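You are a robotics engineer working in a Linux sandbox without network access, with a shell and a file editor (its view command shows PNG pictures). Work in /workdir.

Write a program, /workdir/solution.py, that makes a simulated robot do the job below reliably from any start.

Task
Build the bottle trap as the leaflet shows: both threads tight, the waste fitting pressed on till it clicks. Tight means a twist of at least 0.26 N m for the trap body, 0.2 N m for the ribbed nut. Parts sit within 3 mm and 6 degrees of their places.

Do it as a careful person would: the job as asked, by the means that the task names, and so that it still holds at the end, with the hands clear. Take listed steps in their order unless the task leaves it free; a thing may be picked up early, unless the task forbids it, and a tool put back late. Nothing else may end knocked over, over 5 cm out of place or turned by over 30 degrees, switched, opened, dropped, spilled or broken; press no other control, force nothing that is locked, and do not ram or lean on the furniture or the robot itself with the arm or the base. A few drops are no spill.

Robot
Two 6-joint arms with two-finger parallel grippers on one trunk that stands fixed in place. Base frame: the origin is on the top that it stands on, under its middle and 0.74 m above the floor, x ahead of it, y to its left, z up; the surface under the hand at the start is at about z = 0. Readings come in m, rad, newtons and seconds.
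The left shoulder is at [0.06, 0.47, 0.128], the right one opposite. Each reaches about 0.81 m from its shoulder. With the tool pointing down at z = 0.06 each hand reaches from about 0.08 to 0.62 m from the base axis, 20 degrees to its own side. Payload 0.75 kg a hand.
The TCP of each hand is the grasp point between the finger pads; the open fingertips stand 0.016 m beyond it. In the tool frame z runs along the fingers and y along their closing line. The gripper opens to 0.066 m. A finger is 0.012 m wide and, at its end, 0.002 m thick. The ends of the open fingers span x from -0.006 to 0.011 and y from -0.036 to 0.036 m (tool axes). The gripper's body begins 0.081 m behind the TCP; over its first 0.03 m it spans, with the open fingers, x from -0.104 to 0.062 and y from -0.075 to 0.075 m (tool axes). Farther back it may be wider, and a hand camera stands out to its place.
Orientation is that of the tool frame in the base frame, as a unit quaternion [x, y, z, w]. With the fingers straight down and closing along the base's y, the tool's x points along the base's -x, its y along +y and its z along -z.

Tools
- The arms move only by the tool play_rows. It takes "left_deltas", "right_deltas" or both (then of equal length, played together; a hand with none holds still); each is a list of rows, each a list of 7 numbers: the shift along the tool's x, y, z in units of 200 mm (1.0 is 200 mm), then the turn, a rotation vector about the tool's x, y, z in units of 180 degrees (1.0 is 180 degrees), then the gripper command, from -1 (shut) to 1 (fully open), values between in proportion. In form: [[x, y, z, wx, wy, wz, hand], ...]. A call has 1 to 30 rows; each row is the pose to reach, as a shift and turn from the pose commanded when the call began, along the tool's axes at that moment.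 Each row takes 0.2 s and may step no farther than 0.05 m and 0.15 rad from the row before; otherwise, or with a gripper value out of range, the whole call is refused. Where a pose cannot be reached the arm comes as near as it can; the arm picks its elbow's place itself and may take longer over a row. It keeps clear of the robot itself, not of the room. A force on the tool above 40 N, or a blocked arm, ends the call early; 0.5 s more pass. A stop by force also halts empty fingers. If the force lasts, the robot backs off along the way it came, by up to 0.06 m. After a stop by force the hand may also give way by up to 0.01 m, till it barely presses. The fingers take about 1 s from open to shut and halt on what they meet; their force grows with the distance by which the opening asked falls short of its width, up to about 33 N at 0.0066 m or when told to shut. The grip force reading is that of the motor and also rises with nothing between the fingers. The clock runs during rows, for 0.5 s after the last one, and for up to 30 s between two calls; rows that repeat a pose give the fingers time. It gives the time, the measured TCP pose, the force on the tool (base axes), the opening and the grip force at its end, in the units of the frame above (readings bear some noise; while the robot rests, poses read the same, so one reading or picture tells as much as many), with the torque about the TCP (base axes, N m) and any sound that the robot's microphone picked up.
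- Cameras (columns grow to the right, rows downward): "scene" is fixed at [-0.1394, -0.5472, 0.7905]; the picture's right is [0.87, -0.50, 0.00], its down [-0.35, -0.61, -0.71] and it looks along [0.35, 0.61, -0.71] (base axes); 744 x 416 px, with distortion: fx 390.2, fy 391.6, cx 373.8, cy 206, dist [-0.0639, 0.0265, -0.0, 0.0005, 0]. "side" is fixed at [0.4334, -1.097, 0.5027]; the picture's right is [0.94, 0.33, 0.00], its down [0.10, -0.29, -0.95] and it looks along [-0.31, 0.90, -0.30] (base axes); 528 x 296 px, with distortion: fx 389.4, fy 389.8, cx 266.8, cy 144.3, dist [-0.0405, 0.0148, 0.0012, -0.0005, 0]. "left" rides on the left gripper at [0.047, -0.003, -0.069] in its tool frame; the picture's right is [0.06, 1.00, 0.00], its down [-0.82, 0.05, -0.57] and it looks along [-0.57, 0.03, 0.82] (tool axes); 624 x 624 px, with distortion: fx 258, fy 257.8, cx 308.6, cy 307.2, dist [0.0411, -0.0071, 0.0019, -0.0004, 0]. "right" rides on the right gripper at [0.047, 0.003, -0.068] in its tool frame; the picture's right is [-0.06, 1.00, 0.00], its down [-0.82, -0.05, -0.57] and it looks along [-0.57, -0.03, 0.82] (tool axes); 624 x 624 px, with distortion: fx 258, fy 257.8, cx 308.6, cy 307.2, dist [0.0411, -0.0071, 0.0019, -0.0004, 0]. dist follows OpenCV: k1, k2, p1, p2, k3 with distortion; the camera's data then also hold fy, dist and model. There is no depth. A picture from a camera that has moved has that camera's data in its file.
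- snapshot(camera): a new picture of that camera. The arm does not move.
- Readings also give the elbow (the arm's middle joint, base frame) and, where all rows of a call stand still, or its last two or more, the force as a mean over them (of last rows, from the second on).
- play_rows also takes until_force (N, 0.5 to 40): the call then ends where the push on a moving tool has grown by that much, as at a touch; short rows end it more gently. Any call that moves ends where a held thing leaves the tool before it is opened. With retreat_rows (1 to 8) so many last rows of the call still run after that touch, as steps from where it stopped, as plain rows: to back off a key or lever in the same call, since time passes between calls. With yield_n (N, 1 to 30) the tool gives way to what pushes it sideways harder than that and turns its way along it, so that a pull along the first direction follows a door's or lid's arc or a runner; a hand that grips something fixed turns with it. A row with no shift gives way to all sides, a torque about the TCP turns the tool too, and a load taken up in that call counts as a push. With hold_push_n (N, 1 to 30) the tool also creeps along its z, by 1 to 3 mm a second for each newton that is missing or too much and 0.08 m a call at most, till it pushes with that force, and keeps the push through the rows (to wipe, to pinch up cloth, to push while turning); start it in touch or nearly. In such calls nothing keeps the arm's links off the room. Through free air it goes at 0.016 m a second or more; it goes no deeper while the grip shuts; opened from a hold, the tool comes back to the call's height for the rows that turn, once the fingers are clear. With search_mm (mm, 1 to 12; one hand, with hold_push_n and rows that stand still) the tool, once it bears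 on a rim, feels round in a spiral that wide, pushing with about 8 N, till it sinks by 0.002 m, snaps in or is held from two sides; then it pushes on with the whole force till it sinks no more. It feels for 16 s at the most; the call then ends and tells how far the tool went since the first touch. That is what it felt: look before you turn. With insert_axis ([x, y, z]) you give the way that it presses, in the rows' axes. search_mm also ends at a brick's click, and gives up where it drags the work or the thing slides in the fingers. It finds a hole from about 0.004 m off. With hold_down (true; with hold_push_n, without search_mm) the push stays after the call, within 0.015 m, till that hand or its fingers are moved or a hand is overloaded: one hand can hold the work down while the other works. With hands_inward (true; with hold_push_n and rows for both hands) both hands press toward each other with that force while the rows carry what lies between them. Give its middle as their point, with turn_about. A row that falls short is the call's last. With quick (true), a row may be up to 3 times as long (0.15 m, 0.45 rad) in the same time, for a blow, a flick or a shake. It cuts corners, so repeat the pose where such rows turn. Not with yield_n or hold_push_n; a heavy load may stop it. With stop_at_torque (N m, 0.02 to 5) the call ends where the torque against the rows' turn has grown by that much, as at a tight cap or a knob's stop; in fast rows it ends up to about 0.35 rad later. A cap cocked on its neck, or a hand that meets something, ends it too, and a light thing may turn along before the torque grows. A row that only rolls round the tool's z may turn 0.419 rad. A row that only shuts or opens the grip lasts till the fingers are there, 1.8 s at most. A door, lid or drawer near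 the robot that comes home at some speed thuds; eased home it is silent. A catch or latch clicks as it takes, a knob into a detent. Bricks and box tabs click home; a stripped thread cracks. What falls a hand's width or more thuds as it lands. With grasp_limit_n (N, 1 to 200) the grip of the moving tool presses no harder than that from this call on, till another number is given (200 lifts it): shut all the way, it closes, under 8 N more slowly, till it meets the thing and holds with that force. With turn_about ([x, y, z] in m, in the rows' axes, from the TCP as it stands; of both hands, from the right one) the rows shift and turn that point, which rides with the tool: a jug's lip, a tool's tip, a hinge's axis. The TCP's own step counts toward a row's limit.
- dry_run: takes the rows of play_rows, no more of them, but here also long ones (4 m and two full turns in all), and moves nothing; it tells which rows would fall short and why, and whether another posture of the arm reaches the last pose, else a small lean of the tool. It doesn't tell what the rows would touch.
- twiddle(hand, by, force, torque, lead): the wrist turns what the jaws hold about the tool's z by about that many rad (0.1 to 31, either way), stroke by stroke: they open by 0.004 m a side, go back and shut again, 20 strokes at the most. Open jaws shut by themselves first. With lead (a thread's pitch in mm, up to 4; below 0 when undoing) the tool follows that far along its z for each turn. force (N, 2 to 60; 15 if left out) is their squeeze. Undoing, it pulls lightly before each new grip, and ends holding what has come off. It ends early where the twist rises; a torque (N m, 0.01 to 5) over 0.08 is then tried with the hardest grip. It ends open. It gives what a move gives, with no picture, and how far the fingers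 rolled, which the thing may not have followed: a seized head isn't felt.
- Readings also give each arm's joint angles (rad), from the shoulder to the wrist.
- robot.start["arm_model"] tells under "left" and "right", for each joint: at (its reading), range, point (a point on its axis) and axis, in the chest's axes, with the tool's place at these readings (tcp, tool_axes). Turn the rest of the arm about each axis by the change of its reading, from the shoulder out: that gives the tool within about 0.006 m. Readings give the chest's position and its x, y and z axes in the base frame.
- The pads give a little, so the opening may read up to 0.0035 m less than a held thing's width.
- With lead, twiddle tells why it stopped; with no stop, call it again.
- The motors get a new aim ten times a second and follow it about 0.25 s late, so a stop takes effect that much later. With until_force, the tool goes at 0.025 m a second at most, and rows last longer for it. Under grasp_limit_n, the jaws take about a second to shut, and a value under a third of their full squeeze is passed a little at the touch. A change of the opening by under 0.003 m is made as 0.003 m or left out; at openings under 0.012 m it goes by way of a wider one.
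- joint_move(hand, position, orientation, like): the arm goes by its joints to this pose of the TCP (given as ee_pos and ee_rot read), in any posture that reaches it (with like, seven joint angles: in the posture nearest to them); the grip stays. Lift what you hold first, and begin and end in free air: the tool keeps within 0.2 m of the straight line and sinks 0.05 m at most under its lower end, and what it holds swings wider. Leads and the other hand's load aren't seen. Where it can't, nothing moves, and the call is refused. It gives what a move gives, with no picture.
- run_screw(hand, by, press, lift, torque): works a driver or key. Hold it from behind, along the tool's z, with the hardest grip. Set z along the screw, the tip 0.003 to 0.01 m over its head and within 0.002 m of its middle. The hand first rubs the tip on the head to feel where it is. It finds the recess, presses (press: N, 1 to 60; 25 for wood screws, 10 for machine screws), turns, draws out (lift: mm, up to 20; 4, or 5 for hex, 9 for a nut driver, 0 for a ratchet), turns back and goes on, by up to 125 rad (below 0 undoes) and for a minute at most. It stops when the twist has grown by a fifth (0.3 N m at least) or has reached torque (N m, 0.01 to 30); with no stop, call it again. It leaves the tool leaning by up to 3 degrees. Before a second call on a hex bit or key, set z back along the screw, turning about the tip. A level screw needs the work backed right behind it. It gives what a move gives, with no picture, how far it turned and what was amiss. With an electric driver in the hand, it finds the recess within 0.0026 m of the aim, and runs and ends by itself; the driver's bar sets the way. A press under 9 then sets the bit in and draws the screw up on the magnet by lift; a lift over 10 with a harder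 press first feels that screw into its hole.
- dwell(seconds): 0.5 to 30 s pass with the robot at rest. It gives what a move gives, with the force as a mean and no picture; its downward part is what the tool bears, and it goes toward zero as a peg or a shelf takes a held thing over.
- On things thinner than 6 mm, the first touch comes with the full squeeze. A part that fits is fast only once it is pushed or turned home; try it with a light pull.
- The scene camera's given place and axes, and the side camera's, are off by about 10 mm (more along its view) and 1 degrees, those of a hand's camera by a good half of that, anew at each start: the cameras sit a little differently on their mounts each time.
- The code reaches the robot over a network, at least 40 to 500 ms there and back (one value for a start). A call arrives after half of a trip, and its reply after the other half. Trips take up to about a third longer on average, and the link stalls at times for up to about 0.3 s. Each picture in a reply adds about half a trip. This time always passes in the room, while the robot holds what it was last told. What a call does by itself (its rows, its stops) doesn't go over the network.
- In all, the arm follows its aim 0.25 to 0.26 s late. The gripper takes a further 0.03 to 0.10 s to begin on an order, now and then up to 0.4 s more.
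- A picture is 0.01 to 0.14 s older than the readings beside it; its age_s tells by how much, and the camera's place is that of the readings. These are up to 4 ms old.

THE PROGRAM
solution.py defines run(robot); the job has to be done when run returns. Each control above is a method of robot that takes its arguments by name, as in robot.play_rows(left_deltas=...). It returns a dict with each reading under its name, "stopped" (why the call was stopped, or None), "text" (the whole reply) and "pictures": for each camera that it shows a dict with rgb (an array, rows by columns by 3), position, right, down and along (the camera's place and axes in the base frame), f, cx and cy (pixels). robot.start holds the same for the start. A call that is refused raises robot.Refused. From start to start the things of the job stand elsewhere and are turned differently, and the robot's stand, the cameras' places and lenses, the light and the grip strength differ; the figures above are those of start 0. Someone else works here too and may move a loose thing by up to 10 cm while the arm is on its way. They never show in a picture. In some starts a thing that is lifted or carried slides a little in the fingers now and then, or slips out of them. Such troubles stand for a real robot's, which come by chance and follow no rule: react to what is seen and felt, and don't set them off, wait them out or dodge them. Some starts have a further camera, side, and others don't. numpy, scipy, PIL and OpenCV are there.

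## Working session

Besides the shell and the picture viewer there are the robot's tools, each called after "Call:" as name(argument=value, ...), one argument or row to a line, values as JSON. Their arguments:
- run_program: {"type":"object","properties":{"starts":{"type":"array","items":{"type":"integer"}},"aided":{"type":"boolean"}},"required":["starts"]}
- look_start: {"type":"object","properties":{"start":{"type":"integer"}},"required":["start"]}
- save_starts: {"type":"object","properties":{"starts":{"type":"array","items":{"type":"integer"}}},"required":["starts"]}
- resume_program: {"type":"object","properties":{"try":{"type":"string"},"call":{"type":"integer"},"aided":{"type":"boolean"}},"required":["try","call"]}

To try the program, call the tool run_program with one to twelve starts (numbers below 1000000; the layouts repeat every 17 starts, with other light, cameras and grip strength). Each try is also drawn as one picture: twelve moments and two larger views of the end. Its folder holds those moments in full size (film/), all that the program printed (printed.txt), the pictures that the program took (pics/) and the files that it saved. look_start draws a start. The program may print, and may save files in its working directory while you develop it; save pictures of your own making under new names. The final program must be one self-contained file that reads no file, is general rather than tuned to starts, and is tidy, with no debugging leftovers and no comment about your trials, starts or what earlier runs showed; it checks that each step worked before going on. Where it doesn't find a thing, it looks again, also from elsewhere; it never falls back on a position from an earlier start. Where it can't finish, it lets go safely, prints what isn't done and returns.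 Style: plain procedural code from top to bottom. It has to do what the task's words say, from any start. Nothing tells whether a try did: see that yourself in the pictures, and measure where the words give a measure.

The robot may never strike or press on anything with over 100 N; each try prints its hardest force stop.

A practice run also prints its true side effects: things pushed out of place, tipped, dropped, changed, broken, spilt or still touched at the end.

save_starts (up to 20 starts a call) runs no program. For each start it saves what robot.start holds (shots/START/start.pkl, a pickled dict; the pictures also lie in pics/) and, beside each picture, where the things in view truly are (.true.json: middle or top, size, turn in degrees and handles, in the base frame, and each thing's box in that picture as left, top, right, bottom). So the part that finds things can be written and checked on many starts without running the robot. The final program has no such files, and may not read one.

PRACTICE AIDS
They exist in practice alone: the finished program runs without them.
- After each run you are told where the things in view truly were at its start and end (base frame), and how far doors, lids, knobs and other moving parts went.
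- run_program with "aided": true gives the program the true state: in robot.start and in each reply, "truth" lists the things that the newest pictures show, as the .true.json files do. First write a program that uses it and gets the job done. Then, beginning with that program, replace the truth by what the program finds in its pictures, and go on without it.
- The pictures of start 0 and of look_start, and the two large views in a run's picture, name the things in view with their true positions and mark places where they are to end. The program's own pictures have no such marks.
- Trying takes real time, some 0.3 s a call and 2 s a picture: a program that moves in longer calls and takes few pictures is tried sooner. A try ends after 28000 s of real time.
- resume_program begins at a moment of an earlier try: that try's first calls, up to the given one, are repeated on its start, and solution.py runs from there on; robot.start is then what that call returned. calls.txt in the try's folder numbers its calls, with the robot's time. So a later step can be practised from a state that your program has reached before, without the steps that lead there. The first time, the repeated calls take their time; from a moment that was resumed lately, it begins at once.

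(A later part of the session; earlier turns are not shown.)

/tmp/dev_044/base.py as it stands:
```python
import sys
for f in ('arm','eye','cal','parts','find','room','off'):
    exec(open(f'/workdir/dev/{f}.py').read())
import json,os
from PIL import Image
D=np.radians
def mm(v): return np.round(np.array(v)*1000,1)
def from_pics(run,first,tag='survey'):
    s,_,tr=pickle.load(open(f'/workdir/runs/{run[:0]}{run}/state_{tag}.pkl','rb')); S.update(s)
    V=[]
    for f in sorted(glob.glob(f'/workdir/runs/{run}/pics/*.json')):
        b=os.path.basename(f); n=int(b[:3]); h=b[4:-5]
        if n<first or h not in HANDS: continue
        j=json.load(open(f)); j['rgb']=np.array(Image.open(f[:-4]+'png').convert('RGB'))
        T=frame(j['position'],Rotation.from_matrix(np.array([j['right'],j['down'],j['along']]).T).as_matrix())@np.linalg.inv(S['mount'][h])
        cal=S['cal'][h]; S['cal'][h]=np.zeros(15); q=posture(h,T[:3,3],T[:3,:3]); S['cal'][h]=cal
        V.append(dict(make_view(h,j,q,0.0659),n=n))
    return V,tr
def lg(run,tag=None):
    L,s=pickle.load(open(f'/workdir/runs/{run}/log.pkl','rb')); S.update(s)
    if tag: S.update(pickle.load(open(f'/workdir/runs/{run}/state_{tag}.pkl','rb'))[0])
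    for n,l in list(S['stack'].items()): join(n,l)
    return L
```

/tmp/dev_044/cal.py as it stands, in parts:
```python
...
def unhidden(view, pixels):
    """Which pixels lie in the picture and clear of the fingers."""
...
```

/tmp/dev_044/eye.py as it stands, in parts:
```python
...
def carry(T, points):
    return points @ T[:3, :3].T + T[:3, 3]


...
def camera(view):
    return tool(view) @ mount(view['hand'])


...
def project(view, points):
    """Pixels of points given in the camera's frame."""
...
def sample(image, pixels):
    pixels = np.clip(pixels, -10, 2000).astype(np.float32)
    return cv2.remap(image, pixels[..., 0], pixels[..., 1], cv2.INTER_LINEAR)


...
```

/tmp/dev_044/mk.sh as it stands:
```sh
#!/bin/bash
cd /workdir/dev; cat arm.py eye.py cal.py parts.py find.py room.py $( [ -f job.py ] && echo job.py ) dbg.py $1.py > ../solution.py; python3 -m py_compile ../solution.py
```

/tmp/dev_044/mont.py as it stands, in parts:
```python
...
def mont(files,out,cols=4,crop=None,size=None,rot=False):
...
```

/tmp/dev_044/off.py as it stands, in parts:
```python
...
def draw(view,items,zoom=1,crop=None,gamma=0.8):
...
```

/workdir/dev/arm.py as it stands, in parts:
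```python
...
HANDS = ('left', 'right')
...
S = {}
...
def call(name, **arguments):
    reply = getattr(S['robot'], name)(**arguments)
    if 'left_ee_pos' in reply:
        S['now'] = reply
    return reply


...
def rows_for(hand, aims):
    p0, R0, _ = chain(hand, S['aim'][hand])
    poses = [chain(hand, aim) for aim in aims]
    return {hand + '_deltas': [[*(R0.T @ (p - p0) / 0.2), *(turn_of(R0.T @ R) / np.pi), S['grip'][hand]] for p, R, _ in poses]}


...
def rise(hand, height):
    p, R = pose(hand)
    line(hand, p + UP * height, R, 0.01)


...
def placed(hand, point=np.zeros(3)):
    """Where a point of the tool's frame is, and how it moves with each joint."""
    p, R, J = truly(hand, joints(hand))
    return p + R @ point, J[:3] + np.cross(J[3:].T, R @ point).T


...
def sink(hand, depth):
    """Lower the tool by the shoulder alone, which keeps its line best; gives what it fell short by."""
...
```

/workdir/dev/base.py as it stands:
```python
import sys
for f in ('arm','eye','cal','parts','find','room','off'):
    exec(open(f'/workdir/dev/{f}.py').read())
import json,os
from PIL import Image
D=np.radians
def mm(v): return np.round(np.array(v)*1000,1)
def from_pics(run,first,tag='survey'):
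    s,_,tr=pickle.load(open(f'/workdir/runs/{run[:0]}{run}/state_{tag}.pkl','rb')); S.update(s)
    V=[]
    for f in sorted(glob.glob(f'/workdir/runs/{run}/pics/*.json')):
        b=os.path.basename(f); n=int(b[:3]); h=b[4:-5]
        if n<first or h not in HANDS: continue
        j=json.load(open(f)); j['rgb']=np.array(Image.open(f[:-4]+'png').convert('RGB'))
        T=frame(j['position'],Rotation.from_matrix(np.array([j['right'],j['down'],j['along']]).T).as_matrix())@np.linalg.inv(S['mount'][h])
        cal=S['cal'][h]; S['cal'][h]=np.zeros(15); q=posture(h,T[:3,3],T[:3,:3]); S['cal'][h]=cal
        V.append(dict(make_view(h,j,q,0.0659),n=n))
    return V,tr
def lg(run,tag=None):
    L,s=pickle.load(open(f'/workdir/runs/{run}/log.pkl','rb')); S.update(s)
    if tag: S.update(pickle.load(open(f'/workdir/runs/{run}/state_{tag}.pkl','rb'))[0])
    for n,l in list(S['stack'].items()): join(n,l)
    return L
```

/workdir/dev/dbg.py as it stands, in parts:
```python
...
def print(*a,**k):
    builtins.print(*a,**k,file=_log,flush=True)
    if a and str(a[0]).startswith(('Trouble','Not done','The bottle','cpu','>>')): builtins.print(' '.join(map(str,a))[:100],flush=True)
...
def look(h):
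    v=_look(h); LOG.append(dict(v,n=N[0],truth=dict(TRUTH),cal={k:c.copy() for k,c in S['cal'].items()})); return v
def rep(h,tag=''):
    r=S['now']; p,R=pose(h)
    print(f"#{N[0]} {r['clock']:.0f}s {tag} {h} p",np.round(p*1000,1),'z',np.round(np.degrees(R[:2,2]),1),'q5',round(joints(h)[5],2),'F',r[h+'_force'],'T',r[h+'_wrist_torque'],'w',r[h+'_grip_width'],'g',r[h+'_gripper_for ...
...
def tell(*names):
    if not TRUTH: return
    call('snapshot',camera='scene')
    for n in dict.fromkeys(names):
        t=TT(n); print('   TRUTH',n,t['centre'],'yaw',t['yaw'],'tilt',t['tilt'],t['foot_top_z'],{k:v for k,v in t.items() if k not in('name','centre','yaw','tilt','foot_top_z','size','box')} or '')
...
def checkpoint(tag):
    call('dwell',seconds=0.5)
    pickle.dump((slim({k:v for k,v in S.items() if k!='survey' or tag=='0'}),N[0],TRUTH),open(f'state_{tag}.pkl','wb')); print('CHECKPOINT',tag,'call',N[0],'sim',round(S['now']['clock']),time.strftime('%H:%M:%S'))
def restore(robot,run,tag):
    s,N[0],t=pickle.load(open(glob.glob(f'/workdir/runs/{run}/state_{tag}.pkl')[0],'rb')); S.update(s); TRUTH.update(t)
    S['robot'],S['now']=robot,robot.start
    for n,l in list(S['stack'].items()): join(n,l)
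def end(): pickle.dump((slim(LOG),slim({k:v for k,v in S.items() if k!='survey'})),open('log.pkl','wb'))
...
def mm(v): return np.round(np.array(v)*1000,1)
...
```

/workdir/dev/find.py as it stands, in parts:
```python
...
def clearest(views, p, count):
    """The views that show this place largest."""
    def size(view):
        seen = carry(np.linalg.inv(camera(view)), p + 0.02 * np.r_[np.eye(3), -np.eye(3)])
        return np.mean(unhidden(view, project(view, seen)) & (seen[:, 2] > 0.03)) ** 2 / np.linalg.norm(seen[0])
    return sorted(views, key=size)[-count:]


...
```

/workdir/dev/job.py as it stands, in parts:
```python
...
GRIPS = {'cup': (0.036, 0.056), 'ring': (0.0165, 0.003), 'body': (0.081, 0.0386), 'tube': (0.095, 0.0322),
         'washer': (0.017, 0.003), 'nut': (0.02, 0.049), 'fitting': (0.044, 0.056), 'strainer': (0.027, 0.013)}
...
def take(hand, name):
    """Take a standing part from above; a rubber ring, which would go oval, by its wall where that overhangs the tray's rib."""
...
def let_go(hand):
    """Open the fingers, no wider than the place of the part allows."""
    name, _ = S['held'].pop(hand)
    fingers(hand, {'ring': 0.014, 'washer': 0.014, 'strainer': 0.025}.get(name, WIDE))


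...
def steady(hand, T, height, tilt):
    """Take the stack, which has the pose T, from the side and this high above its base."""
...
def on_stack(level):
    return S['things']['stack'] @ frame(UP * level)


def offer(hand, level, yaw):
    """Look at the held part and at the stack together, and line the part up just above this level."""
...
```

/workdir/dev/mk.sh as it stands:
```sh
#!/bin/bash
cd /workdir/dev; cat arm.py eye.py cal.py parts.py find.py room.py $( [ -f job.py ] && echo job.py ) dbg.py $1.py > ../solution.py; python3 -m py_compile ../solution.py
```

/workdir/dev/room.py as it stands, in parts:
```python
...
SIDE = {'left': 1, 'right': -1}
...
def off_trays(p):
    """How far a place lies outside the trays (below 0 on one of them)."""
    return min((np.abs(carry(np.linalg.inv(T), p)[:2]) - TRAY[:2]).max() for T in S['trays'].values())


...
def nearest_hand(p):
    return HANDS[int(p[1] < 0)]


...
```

```bash
cd /workdir; echo == 42; sed -n '1,/CHECKPOINT 3/p' runs/046_start42/log.txt | grep -v "^#.*pressed\|TRUTH" | cut -c1-250 | head -60; echo == 45; cat runs/046_start45/log.txt | grep -v "^#.*pressed\|TRUTH" | cut -c1-200 
```

```text
== 42
  found ring [ 207.3 -289.    12.2] 1.0 0.85
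  found washer [251.5 243.6  11.1] 1.0 0.81
  found nut [222.2 325.    3. ] 1.0 0.72
  found cup [182.5  -9.   -0.2] 1.0 0.73
  found tube [ 123.  -177.6    3.9] 1.0 0.77
  found fitting [ 75.6 198.7   3.9] 1.0 0.77
  found body [  31.2 -284.6   31.6] -0.01 0.78
  found strainer [125.  318.2   2.5] 1.0 0.72
  shares [0.66 0.81 0.9 ]
CHECKPOINT 0 call 137 sim 260 11:18:29
CHECKPOINT 1 call 138 sim 261 11:18:29
   axes ring yaw -50 z [ 0.  0. -1.] merit 18.3
   sight ring [ 206.5 -287.7   11.8] moved [-0.4  0.  -0.3] tilt [0. 0.] 0.72
   near []
   sight ring [ 206.4 -287.9   11.6] moved [-0.1 -0.2 -0.1] tilt [0. 0.] 0.73
#150 279s shut right p [ 209.5 -261.1   29.1] z [-0.1 -0.2] q5 1.01 F [-0.9, -0.5, 0.0] T [0.27, -0.11, -0.02] w 0.0034 g 30.1
   held ring [  2.9 -26.1  17.3] tilt [ 0.1 -0.2] moved [-0.5  0.5 -0.1] w 0.0034 0.68
   held ring [  2.9 -26.2  17.4] tilt [ 0.1 -0.2] moved [ 0.  -0.1  0.1] w 0.0034 0.71
   sight stack [181.4  -8.7   0.3] moved [ 0.2 -0.   0.3] tilt [0. 0.] 0.74
   entered -0.6 -0.6
   rests -0.6
#165 302s  right p [156.8   0.3  64. ] z [ 0.1 -0.2] q5 0.14 F [1.1, 6.1, -1.0] T [-0.11, -0.06, -0.03] w 0.0034 g 30.2
   sight stack [180.9  -8.7   0.4] moved [-0.5 -0.   0.1] tilt [0. 0.] 0.66
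   gauge ring [180.4  -8.9  35.7] moved [-0.5 -0.2 -0.7] 0.75 True
CHECKPOINT 2 call 174 sim 314 11:19:21
   axes body yaw -42 z [-0.129 -0.116 -0.985] merit -10.1
   sight body [  31.1 -283.7   31.4] moved [ 0.2 -0.2 -0.5] tilt [42.5 38.5] 0.68
   near [('washer', 23, 0.4), ('tube', 308, 0.73), ('stack', 125, 0.71)]
   sight body [  31.3 -283.7   31.3] moved [ 0.2  0.  -0.1] tilt [42.4 38.5] 0.65
   ! 199 play_rows stopped in row 14 (right hand): the force on the tool passed its limit at 40 N (the readings are from after the stop); the commanded pose is now the measured one
Trouble: the right arm was stopped: stopped in row 14 (right hand): the force on the tool passed its limit at 40 N (the readings are from after the stop); the commanded pose is now the measured one
      at screw_on_body > bring > ready > tip_up > grasp > settle > nudge > play call 199
   axes body yaw -41 z [-0.129 -0.117 -0.985] merit -10.1
   sight body [  31.8 -280.5   31.9] moved [0.5 3.2 0.5] tilt [42.4 38.5] 0.67
   near [('washer', 21, 0.39), ('tube', 308, 0.18), ('stack', 132, 0.58)]
Trouble: the tube is not where it was
      at screw_on_body > bring > ready > tip_up > grasp > check_neighbours call 210
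  sought tube [ 125.7 -165.3    3.4] 1.0 0.78
   axes body yaw -41 z [-0.129 -0.117 -0.985] merit -11.9
   sight body [  31.9 -280.5   32. ] moved [ 0.1 -0.   0.2] tilt [42.4 38.5] 0.64
   near [('washer', 21, 0.34), ('stack', 110, 0.68), ('tube', 302, 0.75)]
   sight body [  31.7 -280.4   31.7] moved [-0.2  0.1 -0.4] tilt [42.4 38.5] 0.64
#245 452s shut right p [  89.7 -227.5   38.3] z [-7.4 -6.8] q5 0.63 F [1.6, -2.4, 6.6] T [-0.04, 0.03, 0.0] w 0.0369 g 30.3
   held body [76.5 -0.2 19.7] tilt [-56.6   0.2] moved [ 0.1 -0.6 -1.2] w 0.0369 0.54
   place [ 245. -140.    0.] 20 22.6
   held body [76.8 -0.2 20.1] tilt [-56.5   0.1] moved [0.3 0.1 0.4] w 0.0369 0.59
   route right 4 lack [ 0.  12.6  0.   0.   0.   0.   0.   0.   0.   0.   0.   0.   0. ] [ 245.2 -140.2   81. ] height 306.0
   axes body yaw 0 z [ 0.  0. -1.] merit 20.0
   route right 4 lack [ 0.  13.8  0.   0.   0.   0.   0.   0.   0.   0.   0.   0.   0. ] [ 245.2 -140.2  118. ] height 302.6
   sight body [ 247.2 -147.3    0. ] moved [ 2.  -7.1  0. ] tilt [0. 0.] 0.13
Trouble: the body is not where it was
      at screw_on_body > bring > take > grasp > sight > need call 266
  sought body [ 317.6 -129.2   -1. ] 1.0 0.75
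   axes body yaw 100 z [ 0.  0. -1.] merit -15.0
   sight body [ 316.7 -129.5   -0.6] moved [-0.8 -0.3  0.3] tilt [0. 0.] 0.67
   near [('fitting', 94, 0.67), ('stack', 237, 0.8)]
   sight body [ 316.9 -129.5   -0.4] moved [0.2 0.  0.3] tilt [0. 0.] 0.69
#301 568s shut right p [ 317.3 -130.    79. ] z [-0.1 -0. ] q5 -1.66 F [-0.2, 1.6, 7.3] T [-0.14, 0.13, 0.0] w 0.0381 g 29.9
   held body [-0.9 -0.  79.1] tilt [0.3 0.1] moved [-0.8 -0.2 -1.3] w 0.0381 0.59
   held body [-0.8  0.1 78.9] tilt [ 0.3 -0. ] moved [ 0.2  0.1 -0.3] w 0.0381 0.58
== 45
  found ring [ 58.7 230.8  12.1] 1.0 0.83
  found washer [  74.7 -193.4   11. ] 1.0 0.76
  found nut [  65.1 -301.1    2.5] 1.0 0.8
  found cup [130.1  34.9   0.6] 1.0 0.64
  found tube [170.7 199.1   4.6] 1.0 0.7
  found fitting [ 218.3 -215.7    4.7] 1.0 0.7
  found body [141.7 332.5  32. ] -0.0 0.72
  found strainer [ 189.8 -310.9    4. ] 1.0 0.73
   route left 5 lack [0. 0. 0. 0. 0. 0. 0. 0. 0. 0. 0. 0. 0.] [130.1  54.9 130. ] height 134.7
   route right 5 lack [0. 0. 0. 0. 0. 0. 0. 0. 0. 0. 0. 0. 0.] [130.1  24.9 190. ] height 169.9
  shares [0.62 0.75 0.88]
CHECKPOINT 0 call 139 sim 237 11:17:15
   axes cup yaw -40 z [ 0.  0. -1.] merit 18.6
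   sight cup [126.2  26.8   0.4] moved [-3.1 -7.9  0. ] tilt [0. 0.] 0.09
Trouble: the cup is not where it was
      at place_cup > take > grasp > sight > need call 144
  sought cup [122.  -43.    0.2] 1.0 0.73
   axes cup yaw 40 z [ 0.  0. -1.] merit 18.6
   sight cup [121.8 -42.9   0.4] moved [-0.2  0.2  0.2] tilt [0. 0.] 0.68
   near [('ring', 115, 0.71)]
   sight cup [121.8 -42.8   0.4] moved [-0.  0.  0.] tilt [0. 0.] 0.63
#175 298s shut right p [122.7 -43.   37. ] z [-0.2 -0.1] q5 -0.7 F [0.7, 2.3, 0.0] T [-0.3, 0.09, -0.03] w 0.0532 g 32.8
   held cup [ 0.3 -0.3 36.6] tilt [-0.6  0.7] moved [ 0.2 -0.1 -0. ] w 0.0532 0.65
   place [165.  -0.   0.] 0 25.0
   held cup [ 0.4 -0.3 36.7] tilt [-0.8  0.8] moved [ 0.  -0.   0.1] w 0.0532 0.68
   sight cup [165.2  -0.2   0.2] moved [-0.   0.1  0.2] tilt [0. 0.] 0.64
CHECKPOINT 1 call 193 sim 329 11:18:31
   axes ring yaw -50 z [ 0.  0. -1.] merit 18.3
   sight ring [ 59.4 229.9  11.8] moved [ 0.5  0.2 -0.3] tilt [0. 0.] 0.73
   near []
   sight ring [ 59.6 229.7  11.7] moved [ 0.2 -0.2 -0. ] tilt [0. 0.] 0.69
#207 353s shut left p [ 40.  247.5  27.5] z [ 0.2 -0.1] q5 0.83 F [1.2, -3.0, 7.6] T [0.24, 0.09, 0.03] w 0.0034 g 33.2
   held ring [ 3.4 26.3 15.3] tilt [-0.  -0.2] moved [-0.5 -0.4 -1.4] w 0.0034 0.71
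   route left 5 lack [0. 0. 0. 0. 0. 0. 0. 0. 0. 0. 0. 0.] [150.2 -53.1  77.5] height 73.5
   held ring [ 3.3 26.3 15.6] tilt [-0.  -0.2] moved [-0.   0.1  0.3] w 0.0034 0.67
   sight stack [165.3  -0.4   0.7] moved [ 0.1 -0.1  0.5] tilt [0. 0.] 0.65
   entered 1.5 1.5
   rests 1.5
#230 386s  left p [140.8 -10.5  64.8] z [-0.  -0.1] q5 -0.01 F [-0.1, 1.2, 2.3] T [0.02, 0.11, -0.02] w 0.0034 g 32.8
   sight stack [170.5  -0.6   0.9] moved [ 5.3 -0.2  0.2] tilt [0. 0.] 0.69
   gauge ring [170.5  -0.3  36.1] moved [-0.   0.3 -0.8] 0.72 True
CHECKPOINT 2 call 239 sim 396 11:19:40
   axes body yaw 6 z [-0.111  0.134 -0.985] merit -12.4
   ! 244 play_rows stopped in row 3 (left hand): the force on the tool passed its limit at 65 N (the readings are from after the stop); the commanded pose is now the measured one
Trouble: the left arm was stopped: stopped in row 3 (left hand): the force on the tool passed its limit at 65 N (the readings are from after the stop); the commanded pose is now the measured one
      at screw_on_body > bring > ready > tip_up > grasp > travel > line > follow > play call 244
   axes body yaw 6 z [-0.111  0.134 -0.985] merit -12.4
   sight body [142.4 331.1  32.3] moved [ 0.7  0.  -0. ] tilt [ 36.4 -44.2] 0.65
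   near [('tube', 75, 0.03)]
Trouble: the tube is not where it was
      at screw_on_body > bring > ready > tip_up > grasp > check_neighbours call 252
  sought tube [129.3 177.   19.8] 0.04 0.84
   axes body yaw 6 z [-0.11   0.134 -0.985] merit 19.8
   sight body [142.2 331.3  32.4] moved [-0.1  0.2  0.2] tilt [ 36.4 -44.2] 0.65
   near [('tube', 234, 0.75)]
   sight body [142.1 331.1  32.3] moved [-0.1 -0.3 -0.2] tilt [ 36.6 -44.1] 0.64
#287 465s shut left p [192.4 269.7  39.3] z [-6.   7.4] q5 -0.04 F [1.7, -1.0, -0.2] T [-0.28, -0.11, 0.03] w 0.037 g 33.0
   held body [77.3  0.1 19.4] tilt [-56.6  -0. ] moved [ 0.3  0.7 -0.6] w 0.037 0.53
   place [245. 100.   0.] 0 23.2
   held body [77.3  0.1 19.6] tilt [-56.6  -0.2] moved [ 0.  -0.   0.2] w 0.037 0.54
   axes body yaw 0 z [ 0.  0. -1.] merit 20.0
   sight body [244.7  99.4   0.4] moved [-0.4  0.7  0.4] tilt [0. 0.] 0.62
   near [('fitting', 50, 0.48), ('stack', 100, 0.74)]
   sight body [244.6  99.3   0.6] moved [-0.1 -0.1  0.2] tilt [0. 0.] 0.64
#316 517s shut left p [244.4  99.4  81.2] z [-0.   0.2] q5 0.04 F [1.4, -0.9, 7.4] T [0.11, 0.35, 0.06] w 0.037 g 32.8
   held body [-0.6  0.5 80.1] tilt [ 0.6 -0.2] moved [-0.2  0.5 -0.6] w 0.037 0.59
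   held body [-0.6  0.6 80.3] tilt [ 0.5 -0.2] moved [0.1 0.1 0.2] w 0.037 0.58
   sight stack [170.3  -0.2   1.1] moved [-0.2  0.4  0.1] tilt [0. 0.] 0.78
   entered 0.4 0.5
   rests 0.5
#334 540s  left p [171.1  -1.  127.8] z [-0.8  0.8] q5 0.04 F [-0.2, 1.3, -4.1] T [-0.37, 0.02, -0.05] w 0.037 g 33.2
#336 544s rolled left p [170.7   0.2 125. ] z [-0.7  1.3] q5 2.85 F [-0.5, -1.5, 18.2] T [0.02, -0.23, 0.05] w 0.037 g 32.7
   sunk 1.8 2.81
   gauge body [171.2   1.2  45. ] moved [ 0.9  1.4 -2.1] 0.56 False
#347 567s rolled left p [174.6   2.1 122.6] z [-0.7  2.1] q5 2.84 F [0.9, 0.4, 15.8] T [-0.49, -0.36, 0.06] w 0.037 g 33.0
   sunk 2.7 5.69
   gauge body [173.8   5.1  42.2] moved [ 2.6  3.9 -2.8] 0.57 False
   side [173.9   4.9  69.4] moved [ 0.6 -0.5 -0.6] tilt [-0.1 -0.3] 0.63 room 15.0
   side miss [-0.5  0.2 -1.5]
#372 612s steady right p [174.7   6.5  86.2] z [13.3 55.4] q5 0.0 F [-0.5, -2.7, 1.7] T [-0.34, 0.06, 0.06] w 0.0526 g 32.6
9.49:0.11/192.8 10.49:0.08/192.6 11.49:0.04/192.6 11.59:0.07/192.6 11.69:0.09/192.8 11.79:0.05/193.0 11.89:0.04/193.0 11.99:0.12/193.1 12.09:0.08/193.1 12.19:0.07/192.9 12.29:0.09/192.8 12.39:0.12/193
   held stack [ -0.9   1.3 121.6] tilt [ 0.4 -0.5] moved [-0.9  1.3  0.6] w 0.037 0.48
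   place [165.  -0.   0.] 0 25.0
   held stack [ -1.2   1.8 121.6] tilt [ 0.7 -0.9] moved [-0.4  0.5 -0. ] w 0.037 0.5
   sight stack [166.1   0.3  -0. ] moved [ 0.1 -0.  -0. ] tilt [0. 0.] 0.59
   gauge body [166.    0.3  39.9] moved [-0.   0.  -0.1] 0.55 False
CHECKPOINT 3 call 417 sim 686 11:25:31
   dry [ 99.3 273.8  32.4] left hand would fall short: row 30 (ro (row 30: the arm would meet the robot's body; short by 0.007 m and 0.0 rad; no clear posture reaches the last pose from 
   dry [ 98.9 275.2  32. ] left hand would fall short: row 30 (ro (row 30: the arm would meet the robot's body; short by 0.023 m and 0.052 rad; no clear posture reaches the last pose fro
   dry [ 98.9 275.2  32. ] left hand would fall short: row 30 (ro (row 30: the arm would meet the robot's body; short by 0.024 m and 0.07 rad; no clear posture reaches the last pose from
   dry [ 98.9 275.2  32. ] left hand would fall short: row 30 (ro (row 30: the arm would meet the robot's body; short by 0.024 m and 0.07 rad; no clear posture reaches the last pose from
   dry [ 98.1 277.7  30.4] left hand would fall short: row 30 (ro (row 30: the arm would meet the robot's body; short by 0.019 m and 0.0 rad; no clear posture reaches the last pose from 
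   dry [ 97.8 278.7  29.4] left hand would fall short: row 28, 29 (row 28: the arm would meet the robot's body; short by 0.016 m and 0.017 rad; no clear posture reaches the last pose fro
Trouble: the left hand cannot get at the tube
      at <lambda> > drop_in > bring > ready > tip_up > grasp > best_grip call 423
   dry [ 99.3 273.8  32.4] left hand would fall short: row 30 (ro (row 30: the arm would meet the robot's body; short by 0.007 m and 0.0 rad; no clear posture reaches the last pose from 
   dry [ 98.9 275.2  32. ] left hand would fall short: row 30 (ro (row 30: the arm would meet the robot's body; short by 0.023 m and 0.052 rad; no clear posture reaches the last pose fro
   dry [ 98.9 275.2  32. ] left hand would fall short: row 30 (ro (row 30: the arm would meet the robot's body; short by 0.024 m and 0.07 rad; no clear posture reaches the last pose from
   dry [ 98.9 275.2  32. ] left hand would fall short: row 30 (ro (row 30: the arm would meet the robot's body; short by 0.024 m and 0.07 rad; no clear posture reaches the last pose from
   dry [ 98.1 277.7  30.4] left hand would fall short: row 30 (ro (row 30: the arm would meet the robot's body; short by 0.022 m and 0.0 rad; no clear posture reaches the last pose from 
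   dry [ 97.8 278.7  29.4] left hand would fall short: row 28, 29 (row 28: the arm would meet the robot's body; short by 0.017 m and 0.017 rad; no clear posture reaches the last pose fro
Trouble: the left hand cannot get at the tube
      at <lambda> > drop_in > bring > ready > tip_up > grasp > best_grip call 431
   dry [ 99.3 273.8  32.4] left hand would fall short: row 30 (ro (row 30: the arm would meet the robot's body; short by 0.007 m and 0.0 rad; no clear posture reaches the last pose from 
   dry [ 98.9 275.2  32. ] left hand would fall short: row 30 (ro (row 30: the arm would meet the robot's body; short by 0.023 m and 0.052 rad; no clear posture reaches the last pose fro
   dry [ 98.9 275.2  32. ] left hand would fall short: row 30 (ro (row 30: the arm would meet the robot's body; short by 0.024 m and 0.07 rad; no clear posture reaches the last pose from
   dry [ 98.9 275.2  32. ] left hand would fall short: row 30 (ro (row 30: the arm would meet the robot's body; short by 0.024 m and 0.07 rad; no clear posture reaches the last pose from
   dry [ 98.1 277.7  30.4] left hand would fall short: row 30 (ro (row 30: the arm would meet the robot's body; short by 0.022 m and 0.0 rad; no clear posture reaches the last pose from 
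   dry [ 97.8 278.7  29.4] left hand would fall short: row 28, 29 (row 28: the arm would meet the robot's body; short by 0.017 m and 0.017 rad; no clear posture reaches the last pose fro
Trouble: the left hand cannot get at the tube
      at <lambda> > drop_in > bring > ready > tip_up > grasp > best_grip call 437
   dry [ 99.3 273.8  32.4] left hand would fall short: row 30 (ro (row 30: the arm would meet the robot's body; short by 0.007 m and 0.0 rad; no clear posture reaches the last pose from 
   dry [ 98.9 275.2  32. ] left hand would fall short: row 30 (ro (row 30: the arm would meet the robot's body; short by 0.023 m and 0.052 rad; no clear posture reaches the last pose fro
   dry [ 98.9 275.2  32. ] left hand would fall short: row 30 (ro (row 30: the arm would meet the robot's body; short by 0.024 m and 0.07 rad; no clear posture reaches the last pose from
   dry [ 98.9 275.2  32. ] left hand would fall short: row 30 (ro (row 30: the arm would meet the robot's body; short by 0.024 m and 0.07 rad; no clear posture reaches the last pose from
   dry [ 98.1 277.7  30.4] left hand would fall short: row 30 (ro (row 30: the arm would meet the robot's body; short by 0.022 m and 0.0 rad; no clear posture reaches the last pose from 
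   dry [ 97.8 278.7  29.4] left hand would fall short: row 28, 29 (row 28: the arm would meet the robot's body; short by 0.017 m and 0.017 rad; no clear posture reaches the last pose fro
Trouble: the left hand cannot get at the tube
      at <lambda> > drop_in > bring > ready > tip_up > grasp > best_grip call 443
Not done: the dip tube, the washer, the ribbed nut, the waste fitting, the strainer
cpu 77
```

```bash
cd /workdir; cat > dev/e1.py <<'E'
def run(robot):
  global inspect
  try:
    restore(robot,'046_start36','4')
    steady(S['holder'], S['things']['stack'], 0.085, 0.0)
    h='right'
    GRIPS['washer']=(0.0185,0.003)
    inspect=lambda *a: True
    take(h,'washer'); tell('washer')
    for f in (12,6,3,1.5,200,2):
        call('play_rows', **rows_for(h,[S['aim'][h]]*8), grasp_limit_n=f); look(h); rep(h,f'>> {f}'); tell('washer')
    offer(h,0.1732,SIDE[h]*np.pi/2); tell('washer','tube'); look(h)
    checkpoint('over')
    over=lambda: mm(placed(h,S['held'][h][1][:3,3])[0]-on_stack(0.1732)[:3,3])
    print(over())
    for d in (0.003,0.002):
        sink(h,d); print(over()); rep(h); tell('washer','tube'); look(h)
    let_go(h); tell('washer','tube'); look(h)
    rise(h,0.03); tell('washer','tube'); look(h)
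  finally: end()
E
dev/mk.sh e1
```

```text
(no output)
```

Call:
resume_program(
  try="046_start36",
  call=367,
  aided=true,
)

```text
start 36: the program ran to its end; ended at 680 s after 80 calls; force stops 0; side effects: trap body is still touched; picture: runs/047_start36/film.png
truly, at the start (base frame, m): sediment cup middle [0.132, 0.015, 0.024], turned -74.0 degrees; sealing ring middle [0.088, 0.186, 0.014], turned -62.0 degrees; dip tube middle [0.011, 0.236, 0.067], turned -120.0 degrees; rubber washer middle [0.054, -0.191, 0.015], turned -81.0 degrees; waste strainer middle [0.192, -0.26, 0.021], turned -81.0 degrees; trap body middle [0.16, 0.254, 0.043], turned -62.0 degrees; ribbed nut middle [0.044, -0.303, 0.017], turned 54.0 degrees; waste fitting middle [0.152, -0.178, 0.027], turned -46.0 degrees; waste parts tray middle [0.13, -0.224, 0.007], turned -81.0 degrees; trap parts tray middle [0.15, 0.219, 0.009], turned -62.0 degrees; trap leaflet middle [0.477, -0.008, 0.133], turned -97.0 degrees
truly, at the end (base frame, m): sediment cup middle [0.16, 0.002, 0.026], turned -66.0 degrees; sealing ring middle [0.16, 0.002, 0.04], turned 2.0 degrees; dip tube middle [0.159, 0.002, 0.112], turned -6.0 degrees; rubber washer middle [0.161, 0.005, 0.172], turned -127.0 degrees; waste strainer middle [0.192, -0.26, 0.021], turned -81.0 degrees; trap body middle [0.164, -0.01, 0.081], turned -72.0 degrees; ribbed nut middle [0.044, -0.303, 0.017], turned 54.0 degrees; waste fitting middle [0.152, -0.178, 0.027], turned -46.0 degrees; trap parts tray middle [0.15, 0.219, 0.009], turned -62.0 degrees; waste parts tray middle [0.13, -0.224, 0.007], turned -81.0 degrees; trap leaflet middle [0.477, -0.008, 0.133], turned -97.0 degrees
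```

```bash
cd /workdir; cut -c1-200 runs/047_start36/log.txt | tail -48; cat > /tmp/v1.py <<'E'
exec(open('/workdir/dev/base.py').read())
L=lg('047_start36')
ims=[draw(v,[],1.5,(170,160,250)) for v in L[3:]]
print([v['n'] for v in L[3:]])
mont(ims,'/workdir/pics/a.png',4)
E
python3 /tmp/v1.py
```

```text
   side [166.2   1.8  -0.8] moved [ 0.6 -0.3 -0.5] tilt [-0.1 -0.2] 0.83 room 15.0
   side miss [-0.6 -0.  -1.4]
#376 604s steady left p [165.9  -0.3  84. ] z [ 12.3 -56. ] q5 -0.03 F [-2.2, 3.4, -0.2] T [-0.08, 0.06, 0.07] w 0.0519 g 32.9
   axes washer yaw -50 z [ 0.  0. -1.] merit 18.3
   sight washer [  62.1 -193.5   11.8] moved [ 0.6 -0.2 -0.5] tilt [0. 0.] 0.81
   near [('nut', 47, 0.52), ('fitting', 115, 0.68), ('stack', 276, 0.5)]
   sight washer [  62.1 -193.4   11.5] moved [ 0.   0.2 -0.2] tilt [0. 0.] 0.81
#389 623s shut right p [  53.9 -177.3   30.8] z [0.1 0.4] q5 0.88 F [0.3, 2.4, -0.3] T [-0.19, 0.01, 0.03] w 0.0015 g 33.3
   TRUTH washer [0.053, -0.19, 0.046] yaw -79.0 tilt 0 [0.042, 0.049] 
#396 630s >> 12 right p [  53.5 -175.5   62.4] z [-0.   0.8] q5 0.88 F [-0.8, 4.5, -8.5] T [0.3, -0.05, -0.03] w 0.0022 g 13.2
   TRUTH washer [0.053, -0.189, 0.047] yaw -79.0 tilt 1 [0.043, 0.05] 
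#400 634s >> 6 right p [  53.4 -175.2   63.4] z [-0.  1.] q5 0.88 F [0.0, 6.4, -5.0] T [-0.14, -0.05, 0.06] w 0.0026 g 8.4
   TRUTH washer [0.053, -0.188, 0.048] yaw -79.0 tilt 1 [0.044, 0.051] 
#404 638s >> 3 right p [  53.5 -175.1   64.3] z [-0.  1.] q5 0.88 F [-0.5, 0.0, -6.6] T [0.38, -0.04, 0.01] w 0.003 g 4.8
   TRUTH washer [0.053, -0.188, 0.049] yaw -79.0 tilt 1 [0.045, 0.052] 
#408 642s >> 1.5 right p [  53.5 -174.5   65.1] z [-0.  1.] q5 0.88 F [-0.3, 1.7, -4.5] T [0.34, -0.02, -0.01] w 0.0031 g 3.5
   TRUTH washer [0.053, -0.187, 0.049] yaw -79.0 tilt 1 [0.046, 0.053] 
#412 646s >> 200 right p [  53.5 -173.9   65.8] z [-0.   1.2] q5 0.88 F [-1.1, 0.3, -3.0] T [0.04, 0.01, -0.01] w 0.0015 g 33.1
   TRUTH washer [0.053, -0.187, 0.05] yaw -79.0 tilt 1 [0.047, 0.053] 
#416 649s >> 2 right p [  53.6 -173.9   66. ] z [-0.   1.2] q5 0.88 F [-0.5, 4.4, -2.7] T [0.02, -0.03, 0.01] w 0.003 g 4.7
   TRUTH washer [0.053, -0.187, 0.05] yaw -79.0 tilt 1 [0.047, 0.054] 
   route right 5 lack [0.  0.  0.  0.  0.  0.  0.  0.  0.  0.9 0.  0. ] [217.1   9.1 206.3] height 96.0
   sight stack [166.6   0.9  -0. ] moved [ 1.  -1.1  0.2] tilt [-0.1 -0.2] 0.6
   TRUTH washer [0.159, 0.002, 0.179] yaw -131.0 tilt 0 [0.176, 0.182] 
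   TRUTH tube [0.159, 0.002, 0.113] yaw -6.0 tilt 0 [0.05, 0.175] 
CHECKPOINT over call 430 sim 665 12:35:17
[0.3 0.  2.9]
[0.4 0.1 0.8]
#431 666s  right p [174.3  17.2 193.1] z [0.5 0.2] q5 1.54 F [3.3, 17.2, 8.0] T [-0.48, 0.0, -0.02] w 0.0031 g 5.2
   TRUTH washer [0.16, 0.003, 0.178] yaw -131.0 tilt 2 [0.174, 0.182] 
   TRUTH tube [0.159, 0.002, 0.113] yaw -6.0 tilt 0 [0.05, 0.175] 
[ 0.7  0.3 -1.5]
#436 671s  right p [174.6  17.4 190.8] z [0.5 0.2] q5 1.54 F [1.0, 6.7, 3.4] T [-0.33, -0.04, -0.02] w 0.0033 g 3.2
   TRUTH washer [0.16, 0.003, 0.177] yaw -131.0 tilt 5 [0.172, 0.182] 
   TRUTH tube [0.159, 0.002, 0.112] yaw -6.0 tilt 0 [0.05, 0.175] 
   TRUTH washer [0.161, 0.005, 0.171] yaw -127.0 tilt 33 [0.158, 0.185] 
   TRUTH tube [0.159, 0.002, 0.112] yaw -6.0 tilt 0 [0.05, 0.175] 
   TRUTH washer [0.161, 0.005, 0.171] yaw -127.0 tilt 33 [0.158, 0.185] 
   TRUTH tube [0.159, 0.002, 0.112] yaw -6.0 tilt 0 [0.05, 0.175] 
[392, 396, 400, 404, 408, 412, 416, 423, 429, 434, 439, 443, 447]
```

View /workdir/pics/a.png

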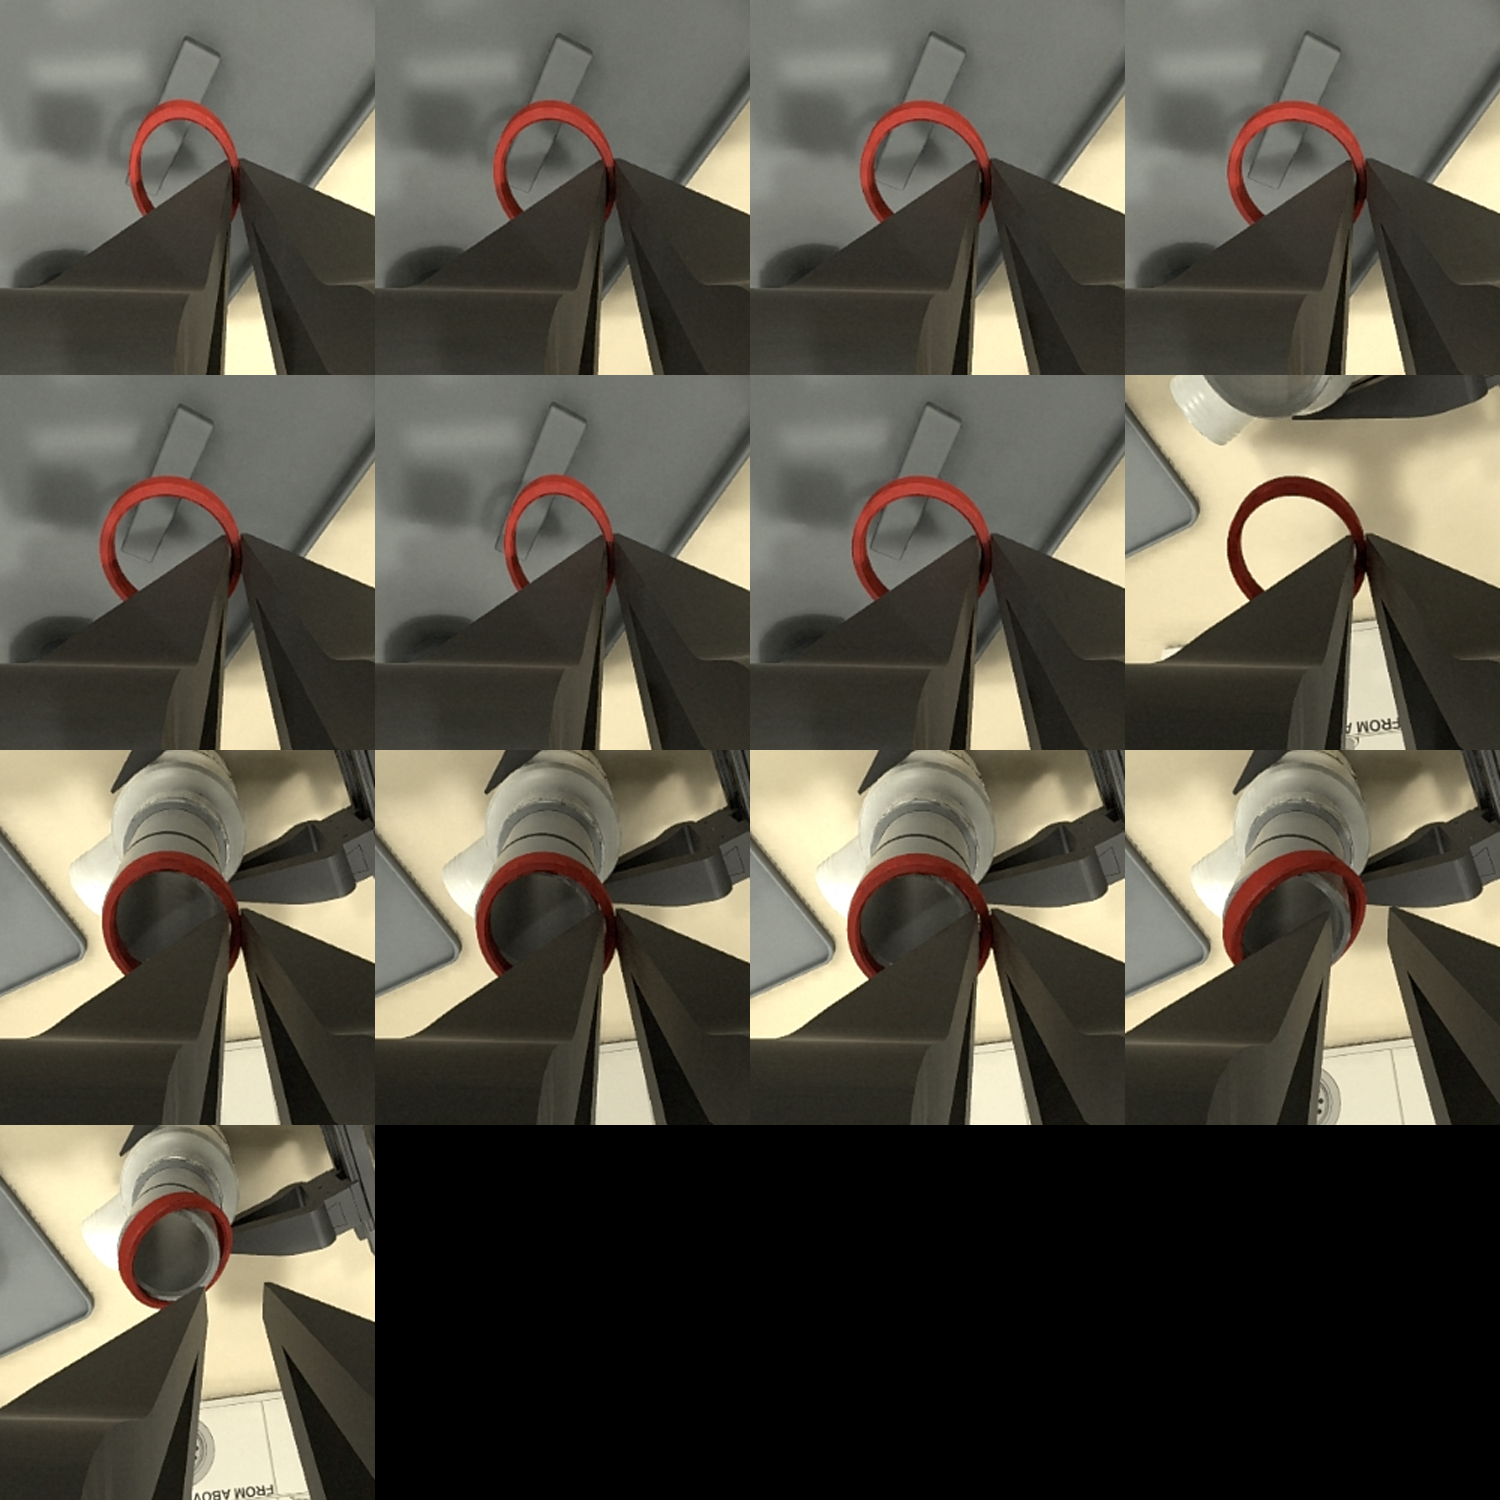

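```bash
cd /workdir; ls runs/046_start27/film | tr '\n' ' '; cat > /tmp/v1.py <<'E'
exec(open('/workdir/dev/base.py').read())
ims=[]
L=lg('046_start27'); vs=[v for v in L if v['n']>187]
for v in clearest(vs[:12],np.array([0.184,-0.013,0.028]),3):
    u=project(v,carry(np.linalg.inv(camera(v)),np.array([0.184,-0.013,0.028])))
    ims.append(draw(v,[],2.5,(int(u[0])-75,int(u[1])-75,150)))
L=lg('046_start34'); v=[v for v in L if v['n']==262][0]
T=S['things'].get('body'); ims.append(draw(v,[],0.75,(60,30,500)))
print([(t['centre'],t['tilt']) for k,t in v['truth'].items() if 'body' in k])
mont(ims,'/workdir/pics/b.png',4)
a=Image.open('/workdir/pics/b.png'); s=Image.open('/workdir/runs/046_start42/pics/000_scene.png'); s2=Image.open('/workdir/runs/046_start45/pics/000_scene.png')
W=Image.new('RGB',(1500,375+416)); W.paste(a,(0,0)); W.paste(s,(0,375)); W.paste(s2,(750,375)); W.save('/workdir/pics/a.png')
E
python3 /tmp/v1.py
```

```text
00_0s.png 01_38s.png 02_63s.png 03_99s.png 04_127s.png 05_207s.png 06_263s.png 07_362s.png 08_454s.png 09_629s.png 10_739s.png 11_865s.png [([0.254, 0.383, 0.028], 108)]
```

View /workdir/pics/a.png

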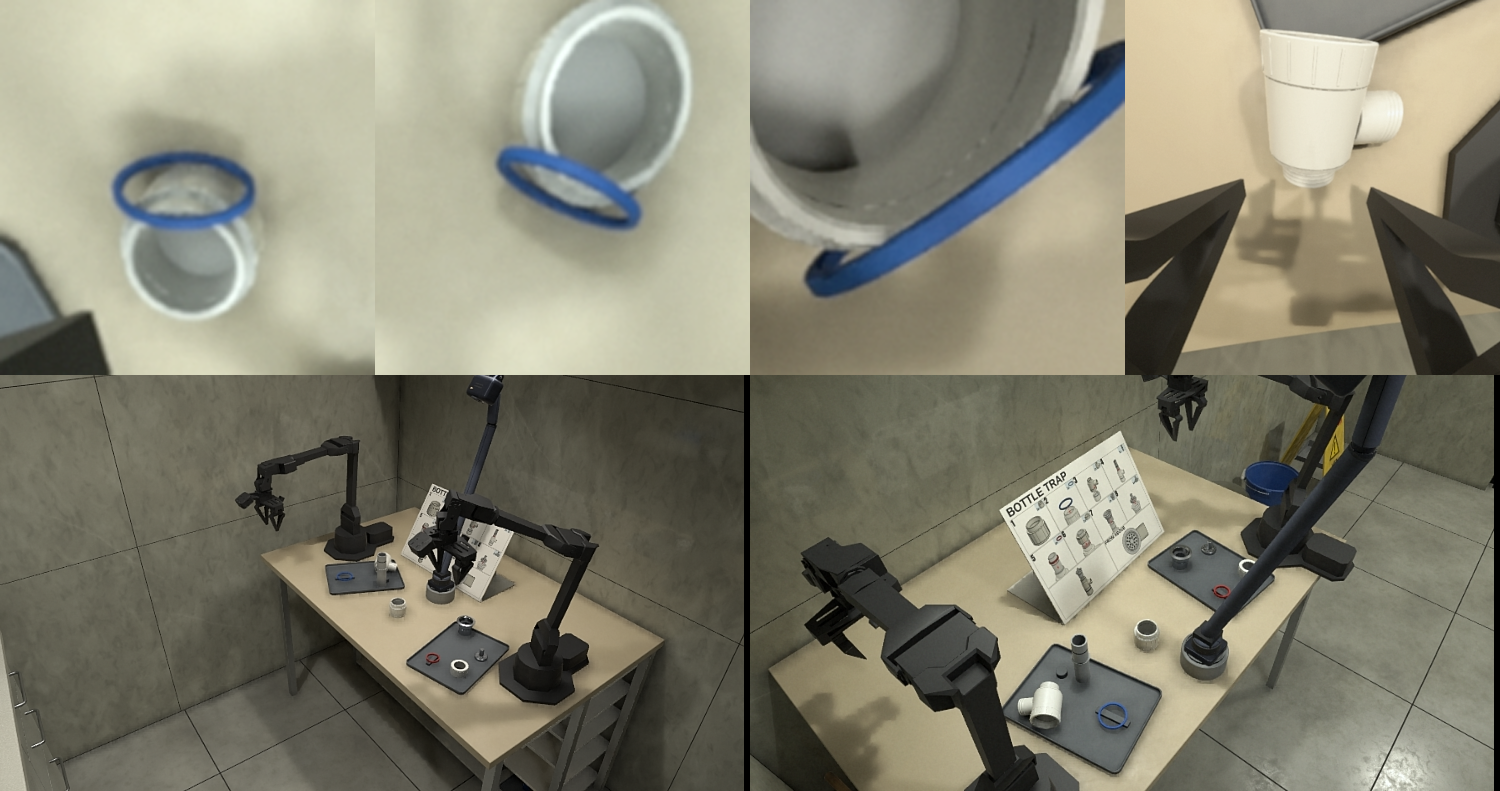

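```bash
cd /workdir; cat > /tmp/v1.py <<'E'
exec(open('/workdir/dev/base.py').read())
ims=[]
for run in ('046_start45','046_start47','046_start43','046_start46'):
    L=lg(run,'0')
    for h in HANDS:
        T=S['trays'][h]
        x,y=np.meshgrid(np.arange(-110,110)*1e-3,np.arange(-145,145)*1e-3,indexing='ij')
        P=carry(T,np.stack([x,y,np.full(x.shape,0.008)],-1))
        acc=[]
        for v in L[:30]:
            if v['hand']!=h: continue
            seen=carry(np.linalg.inv(camera(v)),P); px=project(v,seen); unhidden(v,px[:1,:1])
            ok=(seen[...,2]>0.03)&(sample(v['free'],px)>0)
            acc.append(np.where(ok[...,None],sample(v['rgb'],px),np.nan))
        im=np.nan_to_num(np.nanmedian(acc[:8],0)); ims.append(np.uint8(np.clip(255*(im/255)**0.7*1.3,0,255)))
        print(run,h,{n:mm(carry(np.linalg.inv(T),P_[:3,3]))[:2].round() for n,P_ in S['things'].items() if off_trays(P_[:3,3])<0 and nearest_hand(P_[:3,3])==h})
mont(ims,'/workdir/pics/a.png',4,size=380)
E
python3 /tmp/v1.py 2>&1 | grep -v Warn
```

```text
046_start45 left {'ring': array([-1., 71.]), 'tube': array([-56., -31.]), 'body': array([ 80., -32.])}
046_start45 right {'washer': array([45., 70.]), 'nut': array([-63.,  70.]), 'fitting': array([ 36., -72.]), 'strainer': array([-61., -54.])}
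046_start47 left {'washer': array([-45., -71.]), 'nut': array([ 57., -46.]), 'fitting': array([-33.,  12.]), 'strainer': array([39., 45.])}
046_start47 right {'ring': array([  1., -71.]), 'tube': array([ 64., -44.]), 'body': array([13., 33.])}
046_start43 left {'ring': array([-1., 70.]), 'tube': array([-80., -32.]), 'body': array([ 30., -50.])}
046_start43 right {'washer': array([46., 69.]), 'nut': array([-68.,  32.]), 'fitting': array([70., -7.]), 'strainer': array([  6., -88.])}
046_start46 left {'ring': array([-1., 71.]), 'tube': array([-75.,  -3.]), 'body': array([46., 14.])}
046_start46 right {'washer': array([45., 70.]), 'nut': array([-40.,  60.]), 'fitting': array([ 71., -12.]), 'strainer': array([-32., -61.])}
```

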